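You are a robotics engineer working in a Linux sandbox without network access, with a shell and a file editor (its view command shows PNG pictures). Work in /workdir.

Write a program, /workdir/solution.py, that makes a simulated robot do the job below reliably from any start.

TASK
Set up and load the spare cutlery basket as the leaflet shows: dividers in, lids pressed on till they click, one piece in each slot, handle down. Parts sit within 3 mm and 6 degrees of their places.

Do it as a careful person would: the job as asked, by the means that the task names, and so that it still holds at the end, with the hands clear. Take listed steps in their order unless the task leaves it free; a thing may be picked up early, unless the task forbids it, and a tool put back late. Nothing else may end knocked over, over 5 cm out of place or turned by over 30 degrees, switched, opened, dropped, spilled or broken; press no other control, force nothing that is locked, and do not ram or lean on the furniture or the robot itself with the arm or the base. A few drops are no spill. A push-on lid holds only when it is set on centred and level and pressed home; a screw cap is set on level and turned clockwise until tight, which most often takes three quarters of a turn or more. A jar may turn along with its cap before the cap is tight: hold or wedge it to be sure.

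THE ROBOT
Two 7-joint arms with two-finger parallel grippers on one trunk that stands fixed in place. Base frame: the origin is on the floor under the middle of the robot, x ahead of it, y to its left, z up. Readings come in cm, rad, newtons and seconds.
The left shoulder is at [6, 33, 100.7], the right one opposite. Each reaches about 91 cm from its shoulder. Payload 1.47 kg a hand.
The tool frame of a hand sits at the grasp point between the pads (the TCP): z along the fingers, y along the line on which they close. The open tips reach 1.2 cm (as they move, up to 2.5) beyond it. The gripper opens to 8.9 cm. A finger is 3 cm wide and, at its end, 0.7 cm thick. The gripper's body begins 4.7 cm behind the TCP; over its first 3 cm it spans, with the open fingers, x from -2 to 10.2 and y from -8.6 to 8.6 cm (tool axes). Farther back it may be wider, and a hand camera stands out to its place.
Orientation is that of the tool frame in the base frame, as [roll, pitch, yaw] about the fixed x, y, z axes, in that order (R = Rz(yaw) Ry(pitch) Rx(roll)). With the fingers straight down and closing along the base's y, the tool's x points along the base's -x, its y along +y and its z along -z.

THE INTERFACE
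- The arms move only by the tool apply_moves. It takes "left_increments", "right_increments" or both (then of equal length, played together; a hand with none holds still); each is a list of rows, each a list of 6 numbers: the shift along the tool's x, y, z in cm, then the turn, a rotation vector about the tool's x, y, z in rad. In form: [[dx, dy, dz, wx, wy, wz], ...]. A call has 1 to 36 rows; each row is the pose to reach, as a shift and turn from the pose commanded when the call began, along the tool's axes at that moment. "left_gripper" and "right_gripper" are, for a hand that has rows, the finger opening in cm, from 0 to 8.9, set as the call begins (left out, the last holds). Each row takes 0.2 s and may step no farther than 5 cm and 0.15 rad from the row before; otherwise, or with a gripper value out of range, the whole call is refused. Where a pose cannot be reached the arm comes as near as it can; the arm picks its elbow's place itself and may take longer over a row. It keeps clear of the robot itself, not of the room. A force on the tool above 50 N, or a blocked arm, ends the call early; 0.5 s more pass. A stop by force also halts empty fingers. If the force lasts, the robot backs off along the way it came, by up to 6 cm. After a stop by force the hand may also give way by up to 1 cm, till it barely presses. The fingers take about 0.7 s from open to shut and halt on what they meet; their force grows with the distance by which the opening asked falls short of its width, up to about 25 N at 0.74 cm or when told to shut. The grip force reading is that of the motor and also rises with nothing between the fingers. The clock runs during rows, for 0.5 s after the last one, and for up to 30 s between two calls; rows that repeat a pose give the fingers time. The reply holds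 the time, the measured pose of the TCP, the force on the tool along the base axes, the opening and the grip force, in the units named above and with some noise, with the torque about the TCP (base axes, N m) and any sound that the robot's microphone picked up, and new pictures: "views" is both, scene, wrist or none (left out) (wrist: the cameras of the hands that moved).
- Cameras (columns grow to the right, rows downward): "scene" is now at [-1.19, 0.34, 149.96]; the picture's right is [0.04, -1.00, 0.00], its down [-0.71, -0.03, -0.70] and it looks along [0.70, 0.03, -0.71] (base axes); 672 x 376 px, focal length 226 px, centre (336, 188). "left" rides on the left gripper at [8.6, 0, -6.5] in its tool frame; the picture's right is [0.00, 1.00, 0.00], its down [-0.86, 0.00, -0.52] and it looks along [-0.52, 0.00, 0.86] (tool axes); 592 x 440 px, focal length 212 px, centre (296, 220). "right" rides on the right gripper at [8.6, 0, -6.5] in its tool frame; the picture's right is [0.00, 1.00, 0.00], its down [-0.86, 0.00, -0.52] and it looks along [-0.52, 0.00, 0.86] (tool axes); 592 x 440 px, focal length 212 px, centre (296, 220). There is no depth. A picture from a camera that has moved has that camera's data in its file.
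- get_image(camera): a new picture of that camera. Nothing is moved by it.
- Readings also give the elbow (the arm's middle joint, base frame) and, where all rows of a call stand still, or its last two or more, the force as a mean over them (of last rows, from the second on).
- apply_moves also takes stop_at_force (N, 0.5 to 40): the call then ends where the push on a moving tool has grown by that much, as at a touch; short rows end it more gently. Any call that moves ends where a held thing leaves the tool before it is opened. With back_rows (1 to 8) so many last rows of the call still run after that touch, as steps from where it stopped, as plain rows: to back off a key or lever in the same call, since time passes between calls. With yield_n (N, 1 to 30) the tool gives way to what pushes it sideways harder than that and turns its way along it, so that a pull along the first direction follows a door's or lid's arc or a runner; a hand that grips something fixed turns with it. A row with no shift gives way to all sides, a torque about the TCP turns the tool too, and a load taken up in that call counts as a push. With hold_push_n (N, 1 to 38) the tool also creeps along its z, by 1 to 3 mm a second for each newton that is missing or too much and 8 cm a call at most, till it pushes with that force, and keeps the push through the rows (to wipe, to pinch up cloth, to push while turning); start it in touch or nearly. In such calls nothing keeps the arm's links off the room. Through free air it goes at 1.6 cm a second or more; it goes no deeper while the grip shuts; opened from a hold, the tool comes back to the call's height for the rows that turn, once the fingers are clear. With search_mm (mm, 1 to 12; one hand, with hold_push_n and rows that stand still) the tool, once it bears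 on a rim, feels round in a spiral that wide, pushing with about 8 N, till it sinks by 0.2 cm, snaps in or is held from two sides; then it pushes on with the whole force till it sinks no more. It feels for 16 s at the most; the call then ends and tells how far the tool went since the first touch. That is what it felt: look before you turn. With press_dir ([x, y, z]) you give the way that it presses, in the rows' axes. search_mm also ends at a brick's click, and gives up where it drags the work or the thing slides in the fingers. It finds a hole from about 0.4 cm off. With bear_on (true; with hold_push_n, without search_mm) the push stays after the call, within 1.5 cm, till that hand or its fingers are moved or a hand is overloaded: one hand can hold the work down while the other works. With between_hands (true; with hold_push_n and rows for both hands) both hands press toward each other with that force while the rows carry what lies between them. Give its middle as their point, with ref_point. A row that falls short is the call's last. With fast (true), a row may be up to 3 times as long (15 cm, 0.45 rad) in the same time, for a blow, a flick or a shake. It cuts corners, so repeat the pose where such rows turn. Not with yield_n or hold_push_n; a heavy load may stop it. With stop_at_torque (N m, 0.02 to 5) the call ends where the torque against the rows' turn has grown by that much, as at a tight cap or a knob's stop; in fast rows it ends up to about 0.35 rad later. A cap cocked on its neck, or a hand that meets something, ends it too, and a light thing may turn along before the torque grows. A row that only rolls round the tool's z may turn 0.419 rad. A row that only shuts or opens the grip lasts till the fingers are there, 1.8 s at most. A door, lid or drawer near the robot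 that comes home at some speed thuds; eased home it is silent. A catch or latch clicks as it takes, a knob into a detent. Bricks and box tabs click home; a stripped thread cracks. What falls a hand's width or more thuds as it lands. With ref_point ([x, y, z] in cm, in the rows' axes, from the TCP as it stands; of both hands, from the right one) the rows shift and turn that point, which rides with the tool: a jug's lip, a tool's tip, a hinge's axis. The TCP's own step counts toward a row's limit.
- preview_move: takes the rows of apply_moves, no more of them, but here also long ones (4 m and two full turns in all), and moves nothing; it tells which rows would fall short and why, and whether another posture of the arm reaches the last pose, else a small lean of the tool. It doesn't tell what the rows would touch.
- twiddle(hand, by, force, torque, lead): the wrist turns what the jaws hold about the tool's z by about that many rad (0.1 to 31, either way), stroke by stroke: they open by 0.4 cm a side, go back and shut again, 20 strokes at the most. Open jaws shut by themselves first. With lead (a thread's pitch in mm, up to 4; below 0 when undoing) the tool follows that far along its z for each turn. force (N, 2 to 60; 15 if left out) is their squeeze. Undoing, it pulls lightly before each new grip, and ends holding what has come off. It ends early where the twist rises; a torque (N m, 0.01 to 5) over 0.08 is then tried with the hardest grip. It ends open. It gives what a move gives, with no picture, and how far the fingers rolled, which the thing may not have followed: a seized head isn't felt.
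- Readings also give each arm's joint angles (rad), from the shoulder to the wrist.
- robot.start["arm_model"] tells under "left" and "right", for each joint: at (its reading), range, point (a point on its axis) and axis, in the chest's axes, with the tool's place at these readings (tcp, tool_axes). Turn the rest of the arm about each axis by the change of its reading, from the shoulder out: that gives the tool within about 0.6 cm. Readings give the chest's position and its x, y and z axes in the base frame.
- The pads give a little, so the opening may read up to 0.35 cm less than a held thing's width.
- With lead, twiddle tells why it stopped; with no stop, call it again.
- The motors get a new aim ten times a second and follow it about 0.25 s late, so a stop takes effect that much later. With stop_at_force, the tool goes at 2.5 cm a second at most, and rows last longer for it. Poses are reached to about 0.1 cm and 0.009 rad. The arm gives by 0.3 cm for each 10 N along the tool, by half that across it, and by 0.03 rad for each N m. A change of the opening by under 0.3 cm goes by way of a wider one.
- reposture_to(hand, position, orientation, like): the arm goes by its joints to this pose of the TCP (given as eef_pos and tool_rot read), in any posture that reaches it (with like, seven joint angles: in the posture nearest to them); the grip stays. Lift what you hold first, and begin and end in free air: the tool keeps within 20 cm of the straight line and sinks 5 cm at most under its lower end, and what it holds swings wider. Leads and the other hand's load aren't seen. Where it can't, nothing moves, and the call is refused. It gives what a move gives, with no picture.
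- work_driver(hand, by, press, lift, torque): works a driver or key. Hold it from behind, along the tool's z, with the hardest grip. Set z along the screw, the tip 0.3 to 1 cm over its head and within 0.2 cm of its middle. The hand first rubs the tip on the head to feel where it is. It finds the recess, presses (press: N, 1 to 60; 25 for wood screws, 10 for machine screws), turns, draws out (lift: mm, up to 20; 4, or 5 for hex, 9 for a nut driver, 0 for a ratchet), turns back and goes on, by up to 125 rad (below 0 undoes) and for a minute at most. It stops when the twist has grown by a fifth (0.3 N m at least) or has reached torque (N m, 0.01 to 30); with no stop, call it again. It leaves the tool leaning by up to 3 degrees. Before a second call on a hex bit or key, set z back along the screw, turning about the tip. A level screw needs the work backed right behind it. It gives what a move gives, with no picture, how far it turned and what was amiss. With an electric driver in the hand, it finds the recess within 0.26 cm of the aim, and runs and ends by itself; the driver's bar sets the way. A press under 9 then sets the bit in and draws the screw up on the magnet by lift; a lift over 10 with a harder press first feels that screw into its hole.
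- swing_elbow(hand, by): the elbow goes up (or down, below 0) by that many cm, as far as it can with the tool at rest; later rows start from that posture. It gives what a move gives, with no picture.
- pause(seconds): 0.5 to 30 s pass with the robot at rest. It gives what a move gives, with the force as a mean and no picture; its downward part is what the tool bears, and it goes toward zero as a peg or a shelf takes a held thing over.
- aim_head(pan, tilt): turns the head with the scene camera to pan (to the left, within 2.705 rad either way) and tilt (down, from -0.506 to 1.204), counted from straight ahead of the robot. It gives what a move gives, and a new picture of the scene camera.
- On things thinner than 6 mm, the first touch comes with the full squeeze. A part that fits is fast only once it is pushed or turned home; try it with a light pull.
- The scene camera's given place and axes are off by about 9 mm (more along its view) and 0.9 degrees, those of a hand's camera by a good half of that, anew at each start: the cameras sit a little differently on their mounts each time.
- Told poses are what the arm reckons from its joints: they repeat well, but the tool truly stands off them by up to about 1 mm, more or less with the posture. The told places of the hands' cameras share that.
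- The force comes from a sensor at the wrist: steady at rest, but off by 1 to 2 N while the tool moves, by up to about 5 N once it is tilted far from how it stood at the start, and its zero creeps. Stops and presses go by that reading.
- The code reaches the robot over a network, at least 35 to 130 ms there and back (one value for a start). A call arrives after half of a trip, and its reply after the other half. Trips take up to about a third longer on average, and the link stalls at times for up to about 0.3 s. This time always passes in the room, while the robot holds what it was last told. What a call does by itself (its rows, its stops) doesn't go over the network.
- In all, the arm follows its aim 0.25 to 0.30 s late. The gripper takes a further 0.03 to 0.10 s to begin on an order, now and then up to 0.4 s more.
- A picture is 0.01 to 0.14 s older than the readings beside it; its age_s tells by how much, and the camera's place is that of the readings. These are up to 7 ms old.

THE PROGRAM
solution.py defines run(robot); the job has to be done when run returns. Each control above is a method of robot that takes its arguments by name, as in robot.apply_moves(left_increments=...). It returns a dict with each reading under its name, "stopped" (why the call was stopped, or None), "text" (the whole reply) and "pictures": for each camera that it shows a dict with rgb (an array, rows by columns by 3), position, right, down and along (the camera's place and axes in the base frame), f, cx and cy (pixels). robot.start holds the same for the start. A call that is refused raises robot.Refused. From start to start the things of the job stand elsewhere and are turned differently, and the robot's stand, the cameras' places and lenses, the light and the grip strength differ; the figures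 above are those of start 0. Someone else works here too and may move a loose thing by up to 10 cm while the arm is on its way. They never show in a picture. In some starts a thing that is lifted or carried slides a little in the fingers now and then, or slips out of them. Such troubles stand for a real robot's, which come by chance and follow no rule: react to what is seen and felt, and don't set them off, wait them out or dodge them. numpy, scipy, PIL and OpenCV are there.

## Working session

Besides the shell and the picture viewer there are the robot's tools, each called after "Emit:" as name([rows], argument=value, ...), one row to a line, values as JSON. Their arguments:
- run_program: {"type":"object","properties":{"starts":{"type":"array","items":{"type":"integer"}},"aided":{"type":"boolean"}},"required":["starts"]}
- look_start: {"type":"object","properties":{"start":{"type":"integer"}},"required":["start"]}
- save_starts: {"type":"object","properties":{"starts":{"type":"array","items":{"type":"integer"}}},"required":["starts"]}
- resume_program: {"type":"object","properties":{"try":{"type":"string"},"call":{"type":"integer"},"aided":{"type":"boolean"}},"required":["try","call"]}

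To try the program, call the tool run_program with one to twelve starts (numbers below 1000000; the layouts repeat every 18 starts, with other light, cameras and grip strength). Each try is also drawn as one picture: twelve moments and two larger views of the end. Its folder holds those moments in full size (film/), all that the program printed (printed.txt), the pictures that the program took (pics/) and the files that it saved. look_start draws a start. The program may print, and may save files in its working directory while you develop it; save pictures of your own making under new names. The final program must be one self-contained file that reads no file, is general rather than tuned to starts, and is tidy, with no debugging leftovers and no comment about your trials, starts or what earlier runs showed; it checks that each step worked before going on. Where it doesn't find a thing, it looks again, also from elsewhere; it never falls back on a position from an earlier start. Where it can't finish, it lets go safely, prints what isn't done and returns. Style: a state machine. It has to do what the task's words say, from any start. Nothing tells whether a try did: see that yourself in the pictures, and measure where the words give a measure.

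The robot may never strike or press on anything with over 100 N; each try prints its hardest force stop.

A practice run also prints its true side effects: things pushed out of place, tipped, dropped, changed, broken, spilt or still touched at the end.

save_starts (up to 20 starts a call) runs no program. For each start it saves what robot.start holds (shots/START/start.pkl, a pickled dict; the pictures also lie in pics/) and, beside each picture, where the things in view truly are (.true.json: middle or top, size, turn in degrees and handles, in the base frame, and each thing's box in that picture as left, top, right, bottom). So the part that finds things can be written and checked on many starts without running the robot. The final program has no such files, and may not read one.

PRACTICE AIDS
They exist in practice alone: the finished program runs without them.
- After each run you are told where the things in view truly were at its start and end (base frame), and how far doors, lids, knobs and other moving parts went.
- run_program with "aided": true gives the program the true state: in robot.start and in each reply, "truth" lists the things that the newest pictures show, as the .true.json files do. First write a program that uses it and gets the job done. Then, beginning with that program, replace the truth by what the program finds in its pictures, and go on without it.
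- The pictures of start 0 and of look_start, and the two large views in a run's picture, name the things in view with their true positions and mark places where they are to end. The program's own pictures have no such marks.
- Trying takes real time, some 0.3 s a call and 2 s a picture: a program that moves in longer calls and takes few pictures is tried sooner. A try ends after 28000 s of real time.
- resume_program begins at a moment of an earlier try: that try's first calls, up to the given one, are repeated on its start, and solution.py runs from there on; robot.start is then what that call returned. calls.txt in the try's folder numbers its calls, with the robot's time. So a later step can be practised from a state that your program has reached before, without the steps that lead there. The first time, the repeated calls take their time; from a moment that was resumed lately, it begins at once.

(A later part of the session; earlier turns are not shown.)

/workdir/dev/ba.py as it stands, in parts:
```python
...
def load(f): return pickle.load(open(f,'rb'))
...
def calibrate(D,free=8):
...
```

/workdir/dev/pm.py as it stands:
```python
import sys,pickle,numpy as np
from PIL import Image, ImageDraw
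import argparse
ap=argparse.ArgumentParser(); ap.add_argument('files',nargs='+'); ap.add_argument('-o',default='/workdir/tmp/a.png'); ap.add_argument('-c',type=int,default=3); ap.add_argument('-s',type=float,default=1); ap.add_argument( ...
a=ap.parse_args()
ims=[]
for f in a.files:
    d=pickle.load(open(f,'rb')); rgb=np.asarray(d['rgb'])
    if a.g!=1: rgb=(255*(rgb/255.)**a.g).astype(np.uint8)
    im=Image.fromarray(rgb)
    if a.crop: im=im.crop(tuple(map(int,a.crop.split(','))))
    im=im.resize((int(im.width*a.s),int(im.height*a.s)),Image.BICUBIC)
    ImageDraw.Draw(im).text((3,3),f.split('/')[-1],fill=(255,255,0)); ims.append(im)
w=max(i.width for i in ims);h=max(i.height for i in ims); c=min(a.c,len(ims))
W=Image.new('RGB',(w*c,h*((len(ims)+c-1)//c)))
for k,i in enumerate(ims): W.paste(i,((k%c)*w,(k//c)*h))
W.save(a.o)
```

View /workdir/tmp/a.png

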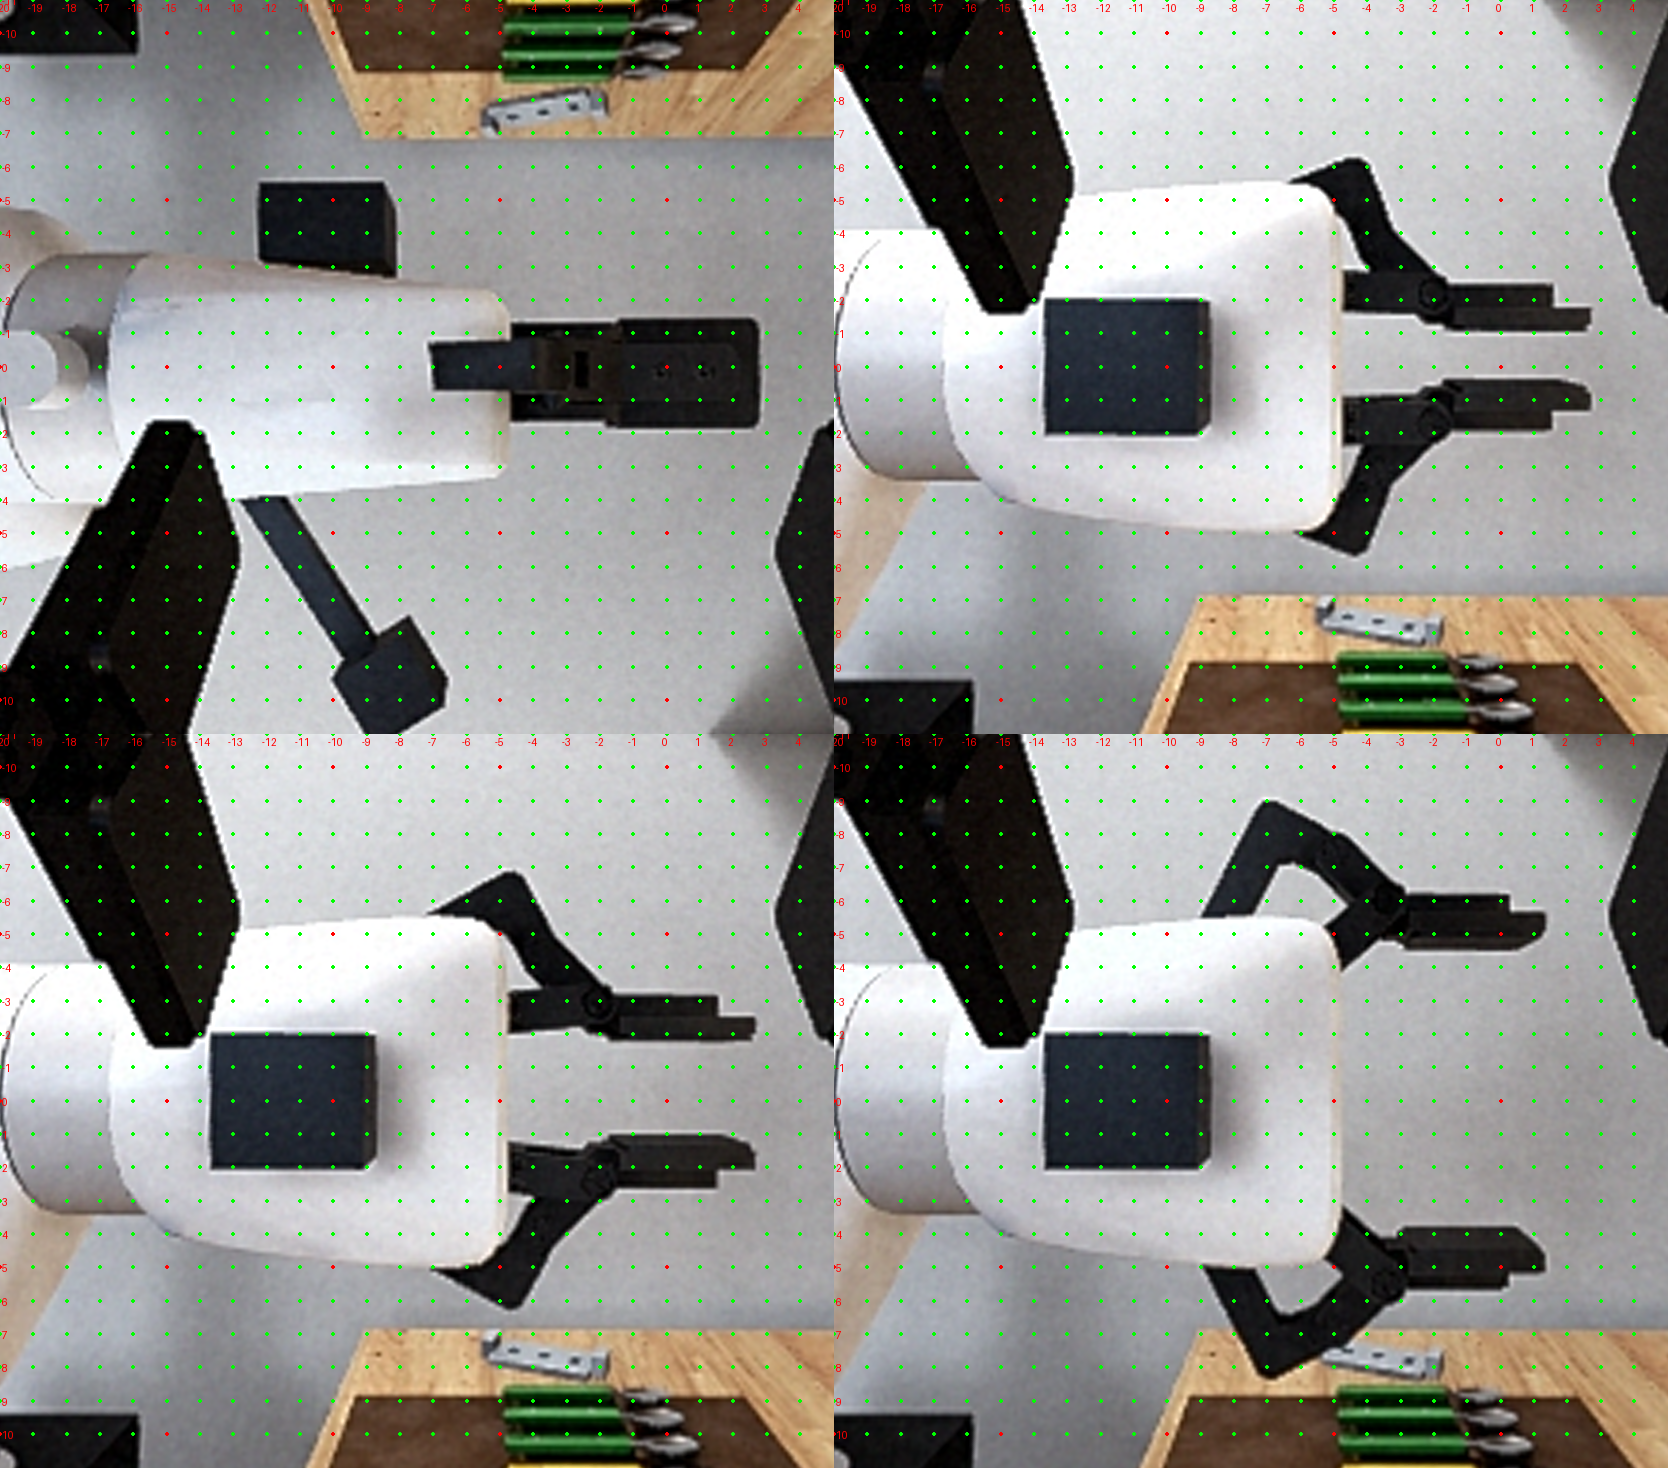

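```bash
cd /workdir; python3 - <<'E'
import pickle,json,glob,numpy as np
s=pickle.load(open('shots/6/start.pkl','rb'))
for k,v in s.items():
    if k=='pictures': print(k,{c:{a:b for a,b in p.items() if a!='rgb'} for c,p in v.items()})
    elif k=='text': print(repr(v))
    else: print(k,v)
f=sorted(glob.glob('shots/6/pics/*.true.json')); print(f)
t=json.load(open(f[-1])); 
for o in (t if isinstance(t,list) else t['things'])[:16]: print(o)
for i in range(18):
    s=pickle.load(open(f'shots/{i}/start.pkl','rb')); print(i,s['left_eef_pos'],s['right_eef_pos'],s['left_tool_rot'][2],s['right_tool_rot'][2],round(s['left_joint angles'][6],1),round(s['right_joint angles'][6],1),s['head pan, tilt'],[s['pictures'][c]['f'] for c in ('left','right','scene')])
E
```

```text
stopped None
'time: 0.0\nleft_eef_pos: [41.65, 20.14, 107.86]\nleft_tool_rot: [3.141, 0.0, -3.141]\nleft_wrist_force: [0.0, 0.0, 0.0]\nleft_torque: [0.0, 0.0, 0.0]\nleft_gripper_width: 8.88\nleft_gripper_force: 0.2\nleft_joint angles: [0.66, -0.351, -0.257, 2.059, -0.089, 1.422, -2.71]\nleft_elbow: [2.6, 37.28, 130.0]\nright_eef_pos: [43.01, -16.86, 101.99]\nright_tool_rot: [-3.138, -0.004, 3.141]\nright_wrist_force: [0.0, 0.0, 0.0]\nright_torque: [0.0, 0.0, 0.0]\nright_gripper_width: 8.88\nright_gripper_force: 0.0\nright_joint angles: [1.443, -0.419, -0.88, 2.133, -0.332, 1.304, -2.442]\nright_elbow: [8.9, -42.31, 128.82]\nchest position: [-0.02, 0.01, 100.7]\nchest axes: [[1.0, 0.0004, 0.0], [-0.0004, 1.0, 0.0], [0.0, 0.0, 1.0]]\nhead pan, tilt: [-0.138, 0.942]'
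time 0.0
left_eef_pos [41.65, 20.14, 107.86]
left_tool_rot [3.141, 0.0, -3.141]
left_wrist_force [0.0, 0.0, 0.0]
left_torque [0.0, 0.0, 0.0]
left_gripper_width 8.88
left_gripper_force 0.2
left_joint angles [0.66, -0.351, -0.257, 2.059, -0.089, 1.422, -2.71]
left_elbow [2.6, 37.28, 130.0]
right_eef_pos [43.01, -16.86, 101.99]
right_tool_rot [-3.138, -0.004, 3.141]
right_wrist_force [0.0, 0.0, 0.0]
right_torque [0.0, 0.0, 0.0]
right_gripper_width 8.88
right_gripper_force 0.0
right_joint angles [1.443, -0.419, -0.88, 2.133, -0.332, 1.304, -2.442]
right_elbow [8.9, -42.31, 128.82]
chest position [-0.02, 0.01, 100.7]
chest axes [[1.0, 0.0004, 0.0], [-0.0004, 1.0, 0.0], [0.0, 0.0, 1.0]]
head pan, tilt [-0.138, 0.942]
pictures {'scene': {'position': array([ -2.21,  -1.12, 148.66]), 'right': array([-0.1375, -0.9905,  0.    ]), 'down': array([-0.8009,  0.1112, -0.5884]), 'along': array([ 0.5828, -0.0809, -0.8086]), 'f': 262.1, 'cx': 336.0, 'cy': 188.0, 'age_s': 0.074}, 'right': {'position': array([ 34.46, -16.85, 108.54]), 'right': array([-0.001,  1.   , -0.003]), 'down': array([0.8569, 0.0024, 0.5155]), 'along': array([ 0.5155, -0.002 , -0.8569]), 'f': 211.5, 'cx': 296.0, 'cy': 220.0, 'age_s': 0.089}, 'left': {'position': array([ 32.92,  20.03, 114.29]), 'right': array([-1.1e-03,  1.0e+00, -3.0e-04]), 'down': array([0.8549, 0.001 , 0.5188]), 'along': array([ 5.188e-01,  2.000e-04, -8.549e-01]), 'f': 211.5, 'cx': 296.0, 'cy': 220.0, 'age_s': 0.078}}
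arm_model {'left': {'at': [0.66008, -0.35064, -0.25744, 2.05966, -0.08849, 1.42192, -2.71102], 'range': [[-3.05433, 3.05433], [-2.02458, 2.05949], [-3.05433, 3.05433], [-0.05236, 3.15905], [-3.05433, 3.05433], [-1.65806, 3.10669], [-3.05433, 3.05433]], 'point': [[6.0, 33.0, 0.0], [6.0, 33.0, 0.0], [-1.95, 39.17, 27.52], [2.64, 37.3, 29.26], [34.74, 23.3, 31.83], [34.74, 23.3, 31.83], [41.65, 20.13, 22.14]], 'axis': [[0.0, 0.0, -1.0], [0.6131, 0.79, 0.0], [0.2714, -0.2106, -0.9392], [0.4041, 0.9105, -0.0874], [-0.8987, 0.413, 0.1479], [0.4176, 0.9086, 0.0], [-0.0005, 0.0002, 1.0]], 'slides': [False, False, False, False, False, False, False], 'tcp': [41.66, 20.13, 7.16], 'tool_axes': [[-1.0, 0.0002, -0.0005], [0.0002, 1.0, -0.0002], [0.0005, -0.0002, -1.0]]}, 'right': {'at': [1.44286, -0.4187, -0.88, 2.13314, -0.33126, 1.30376, -2.44154], 'range': [[-3.05433, 3.05433], [-2.02458, 2.05949], [-3.05433, 3.05433], [-0.05236, 3.15905], [-3.05433, 3.05433], [-1.65806, 3.10669], [-3.05433, 3.05433]], 'point': [[6.0, -33.0, 0.0], [6.0, -33.0, 0.0], [4.48, -44.81, 26.77], [8.88, -42.3, 28.13], [37.26, -21.72, 26.01], [37.26, -21.72, 26.01], [43.04, -16.85, 16.28]], 'axis': [[0.0, 0.0, 1.0], [-0.9918, 0.1275, 0.0], [-0.0518, -0.4032, 0.9136], [-0.5421, 0.7797, 0.3134], [0.7372, 0.6203, -0.2679], [-0.6438, 0.7652, 0.0001], [-0.0033, -0.0027, -1.0]], 'slides': [False, False, False, False, False, False, False], 'tcp': [42.99, -16.89, 1.3], 'tool_axes': [[-1.0, 0.0006, 0.0033], [0.0006, 1.0, -0.0027], [-0.0033, -0.0027, -1.0]]}}
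['shots/6/pics/000_left.true.json', 'shots/6/pics/000_right.true.json', 'shots/6/pics/000_scene.true.json']
{'name': 'basket divider', 'centre': [43.0, -0.3, 78.4], 'size': [0.4, 10.2, 7.3], 'yaw': -90.0, 'tilt': 0, 'foot_top_z': [74.8, 82.1], 'box': [312, 185, 317, 223]}
{'name': 'basket divider', 'centre': [43.0, -5.5, 78.4], 'size': [0.4, 10.2, 7.3], 'yaw': -90.0, 'tilt': 0, 'foot_top_z': [74.8, 82.1], 'box': [328, 183, 333, 221]}
{'name': 'basket divider', 'centre': [43.0, -10.7, 78.4], 'size': [0.4, 10.2, 7.3], 'yaw': -90.0, 'tilt': 0, 'foot_top_z': [74.8, 82.1], 'box': [344, 182, 351, 220]}
{'name': 'dinner fork', 'centre': [58.3, 36.0, 76.2], 'size': [2.5, 0.9, 19.6], 'yaw': -90.0, 'tilt': 90, 'foot_top_z': [75.8, 76.7], 'box': [199, 162, 213, 206]}
{'name': 'dinner fork', 'centre': [58.3, 31.6, 76.2], 'size': [2.5, 0.9, 19.6], 'yaw': -90.0, 'tilt': 90, 'foot_top_z': [75.8, 76.7], 'box': [213, 159, 226, 204]}
{'name': 'dinner fork', 'centre': [58.3, 27.2, 76.2], 'size': [2.5, 0.9, 19.6], 'yaw': -90.0, 'tilt': 90, 'foot_top_z': [75.8, 76.7], 'box': [227, 158, 238, 203]}
{'name': 'soup spoon', 'centre': [58.0, 22.4, 76.1], 'size': [3.6, 1.2, 19.0], 'yaw': -90.0, 'tilt': 90, 'foot_top_z': [75.5, 76.7], 'box': [242, 158, 253, 201]}
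{'name': 'soup spoon', 'centre': [58.0, 17.3, 76.1], 'size': [3.6, 1.2, 19.0], 'yaw': -90.0, 'tilt': 90, 'foot_top_z': [75.5, 76.7], 'box': [257, 157, 267, 200]}
{'name': 'soup spoon', 'centre': [58.0, 12.2, 76.1], 'size': [3.6, 1.2, 19.0], 'yaw': -90.0, 'tilt': 90, 'foot_top_z': [75.5, 76.7], 'box': [271, 156, 281, 198]}
{'name': 'cake fork', 'centre': [56.1, -23.8, 76.2], 'size': [1.9, 0.9, 15.2], 'yaw': -90.0, 'tilt': 90, 'foot_top_z': [75.8, 76.7], 'box': [370, 155, 384, 188]}
{'name': 'cake fork', 'centre': [56.1, -28.2, 76.2], 'size': [1.9, 0.9, 15.2], 'yaw': -90.0, 'tilt': 90, 'foot_top_z': [75.8, 76.7], 'box': [382, 155, 396, 187]}
{'name': 'cake fork', 'centre': [56.1, -32.6, 76.2], 'size': [1.9, 0.9, 15.2], 'yaw': -90.0, 'tilt': 90, 'foot_top_z': [75.8, 76.7], 'box': [394, 155, 408, 185]}
{'name': 'coffee spoon', 'centre': [55.9, -37.1, 76.2], 'size': [2.5, 1.0, 14.8], 'yaw': -90.0, 'tilt': 90, 'foot_top_z': [75.7, 76.7], 'box': [405, 153, 421, 184]}
{'name': 'coffee spoon', 'centre': [55.9, -41.5, 76.2], 'size': [2.5, 1.0, 14.8], 'yaw': -90.0, 'tilt': 90, 'foot_top_z': [75.7, 76.7], 'box': [416, 152, 433, 183]}
{'name': 'coffee spoon', 'centre': [55.9, -45.9, 76.2], 'size': [2.5, 1.0, 14.8], 'yaw': -90.0, 'tilt': 90, 'foot_top_z': [75.7, 76.7], 'box': [427, 151, 445, 182]}
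{'name': 'slotted lid', 'centre': [42.8, 36.3, 75.9], 'size': [5.7, 13.4, 2.2], 'yaw': 12.0, 'tilt': 0, 'foot_top_z': [74.8, 77.0], 'box': [173, 209, 221, 236]}
0 [34.49, 61.16, 106.73] [43.48, -15.93, 105.51] 3.138 -3.142 2.3 -2.4 [0.038, 0.789] [211.5, 211.5, 226.5]
1 [39.84, 23.63, 104.12] [44.4, -12.97, 103.29] -3.14 -3.138 -2.4 -2.6 [-0.086, 0.885] [211.5, 211.5, 229.4]
2 [42.05, 32.94, 102.1] [38.92, -4.4, 108.28] -3.141 -3.142 2.7 -2.4 [0.03, 0.916] [211.5, 211.5, 277.8]
3 [37.36, 11.76, 111.95] [36.43, -14.28, 108.99] -3.142 -3.14 -2.5 -2.4 [-0.215, 0.934] [211.5, 211.5, 265.9]
4 [34.65, 60.97, 106.67] [35.93, -59.63, 101.33] 3.141 -3.142 2.3 2.4 [-0.051, 0.808] [211.5, 211.5, 293.6]
5 [39.4, 30.66, 105.4] [37.75, -10.35, 108.93] -3.14 -3.14 -2.4 -2.5 [0.002, 0.895] [211.5, 211.5, 308.3]
6 [41.65, 20.14, 107.86] [43.01, -16.86, 101.99] -3.141 3.141 -2.7 -2.4 [-0.138, 0.942] [211.5, 211.5, 262.1]
7 [42.03, 19.38, 103.86] [37.21, -12.36, 111.17] -3.141 -3.141 -2.7 -2.4 [-0.021, 0.869] [211.5, 211.5, 248.9]
8 [38.15, 8.73, 109.45] [39.56, -24.0, 108.76] -3.141 3.142 -2.5 -2.4 [-0.099, 0.899] [211.5, 211.5, 275.8]
9 [39.67, 23.75, 105.84] [43.53, -15.89, 105.15] -3.141 -3.141 -2.7 -2.4 [0.106, 0.869] [211.5, 211.5, 288.6]
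10 [37.32, 11.93, 112.07] [43.38, -26.26, 107.01] -3.139 3.141 -2.5 -2.4 [-0.002, 0.941] [211.5, 211.5, 225.4]
11 [36.01, 15.32, 108.47] [40.71, -22.08, 104.44] -3.14 3.142 -2.4 -2.4 [-0.016, 0.92] [211.5, 211.5, 238.4]
12 [41.46, 20.55, 103.74] [44.53, -12.58, 101.78] -3.142 3.141 -2.4 -2.6 [-0.007, 0.929] [211.5, 211.5, 259.1]
13 [39.47, 24.14, 108.33] [37.86, -10.13, 109.19] 3.141 -3.14 -2.4 -2.5 [-0.073, 0.967] [211.5, 211.5, 251.7]
14 [37.83, 26.67, 110.15] [38.59, -6.7, 111.7] -3.139 -3.141 -2.3 -2.5 [0.021, 0.915] [211.5, 211.5, 228.7]
15 [40.97, 21.6, 104.46] [35.7, -59.88, 108.25] 3.141 3.142 -2.7 2.4 [-0.134, 0.634] [211.5, 211.5, 275.8]
16 [40.48, 22.41, 103.93] [37.32, -11.87, 111.58] -3.138 -3.14 -2.4 -2.5 [-0.054, 0.915] [211.5, 211.5, 266.0]
17 [39.52, 24.06, 110.45] [44.0, -14.25, 106.1] 3.141 -3.142 -2.8 -2.5 [0.126, 0.836] [211.5, 211.5, 245.9]
```

```bash
cd /workdir; time python3 - <<'E'
import sys; sys.path.insert(0,'dev')
from ba import *
D=[load(f) for f in sorted(glob.glob('runs/005_start6/s0*.pkl'))]
for idx in (range(19),range(7),[0,2,3,4,5],[1,2,4,6,7],[7,8,13,15,17,18,2,4],[1,3,6,8,12,17]):
    print(list(idx)); calibrate([D[i] for i in idx],6); calibrate([D[i] for i in idx],8)
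E
```

```text
[0, 1, 2, 3, 4, 5, 6, 7, 8, 9, 10, 11, 12, 13, 14, 15, 16, 17, 18]
n 3012 med 0.4525131643144956 [-0.4142  0.155  -0.0073 -0.0105  0.0015 -0.0152  0.      0.    ]
n 3012 med 0.4682414315485204 [-0.359   0.2226 -0.0652 -0.0091 -0.     -0.0161 -0.0025 -0.0011]
[0, 1, 2, 3, 4, 5, 6]
n 621 med 0.5734013174035786 [-3.3960e-01 -2.1725e+00  3.7391e+00 -1.4000e-02 -2.2000e-03 -4.4000e-03
  0.0000e+00  0.0000e+00]
n 621 med 0.5525840818570655 [-3.2040e-01 -2.9480e+00  5.0778e+00 -1.3900e-02 -3.5000e-03 -2.8000e-03
 -4.1000e-03  2.0000e-04]
[0, 2, 3, 4, 5]
n 214 med 0.40502735497386855 [-0.1992 -0.6137  1.3207 -0.0117 -0.0101  0.0054  0.      0.    ]
n 214 med 0.35012438155169556 [-0.1606 -0.6418  1.4391 -0.0093 -0.0112  0.0043 -0.0047 -0.0044]
[1, 2, 4, 6, 7]
n 303 med 1.9493720045076524 [-0.8982  0.4845  0.3003  0.0151  0.0119  0.0293  0.      0.    ]
n 303 med 0.0005700188894967288 [-1.23970038e+04 -2.30697847e+04 -3.58245709e+05 -6.22000000e-02
  3.82000000e-02  1.16400000e-01  8.55086190e+03 -1.58886184e+07]
[7, 8, 13, 15, 17, 18, 2, 4]
n 583 med 0.5519286176947064 [-0.4345  0.3739 -0.4006 -0.004   0.0021 -0.0171  0.      0.    ]
n 583 med 0.5892687763527188 [-0.4289  0.3605 -0.2088 -0.0044  0.0019 -0.016  -0.0108 -0.    ]
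[1, 3, 6, 8, 12, 17]
n 101 med 0.514205872700642 [-0.2884  0.2527  0.7077 -0.008  -0.0012 -0.021   0.      0.    ]
n 101 med 0.38764871782119276 [-0.3455  0.3238  0.8542 -0.0043  0.0017 -0.0179 -0.0204 -0.0086]
real	1m2.200s
user	1m38.705s
sys	0m1.133s
```

```bash
cd /workdir; python3 dev/pm.py runs/005_start6/s009*.pkl runs/005_start6/s011*.pkl -c 1 -s 3.2 --crop 40,30,540,330 -o tmp/a.png; python3 dev/pm.py runs/007_start6/s00[2346]*.pkl -c 2 -s 3 --crop 150,0,470,290 -o tmp/b.png
```

```text
(no output)
```

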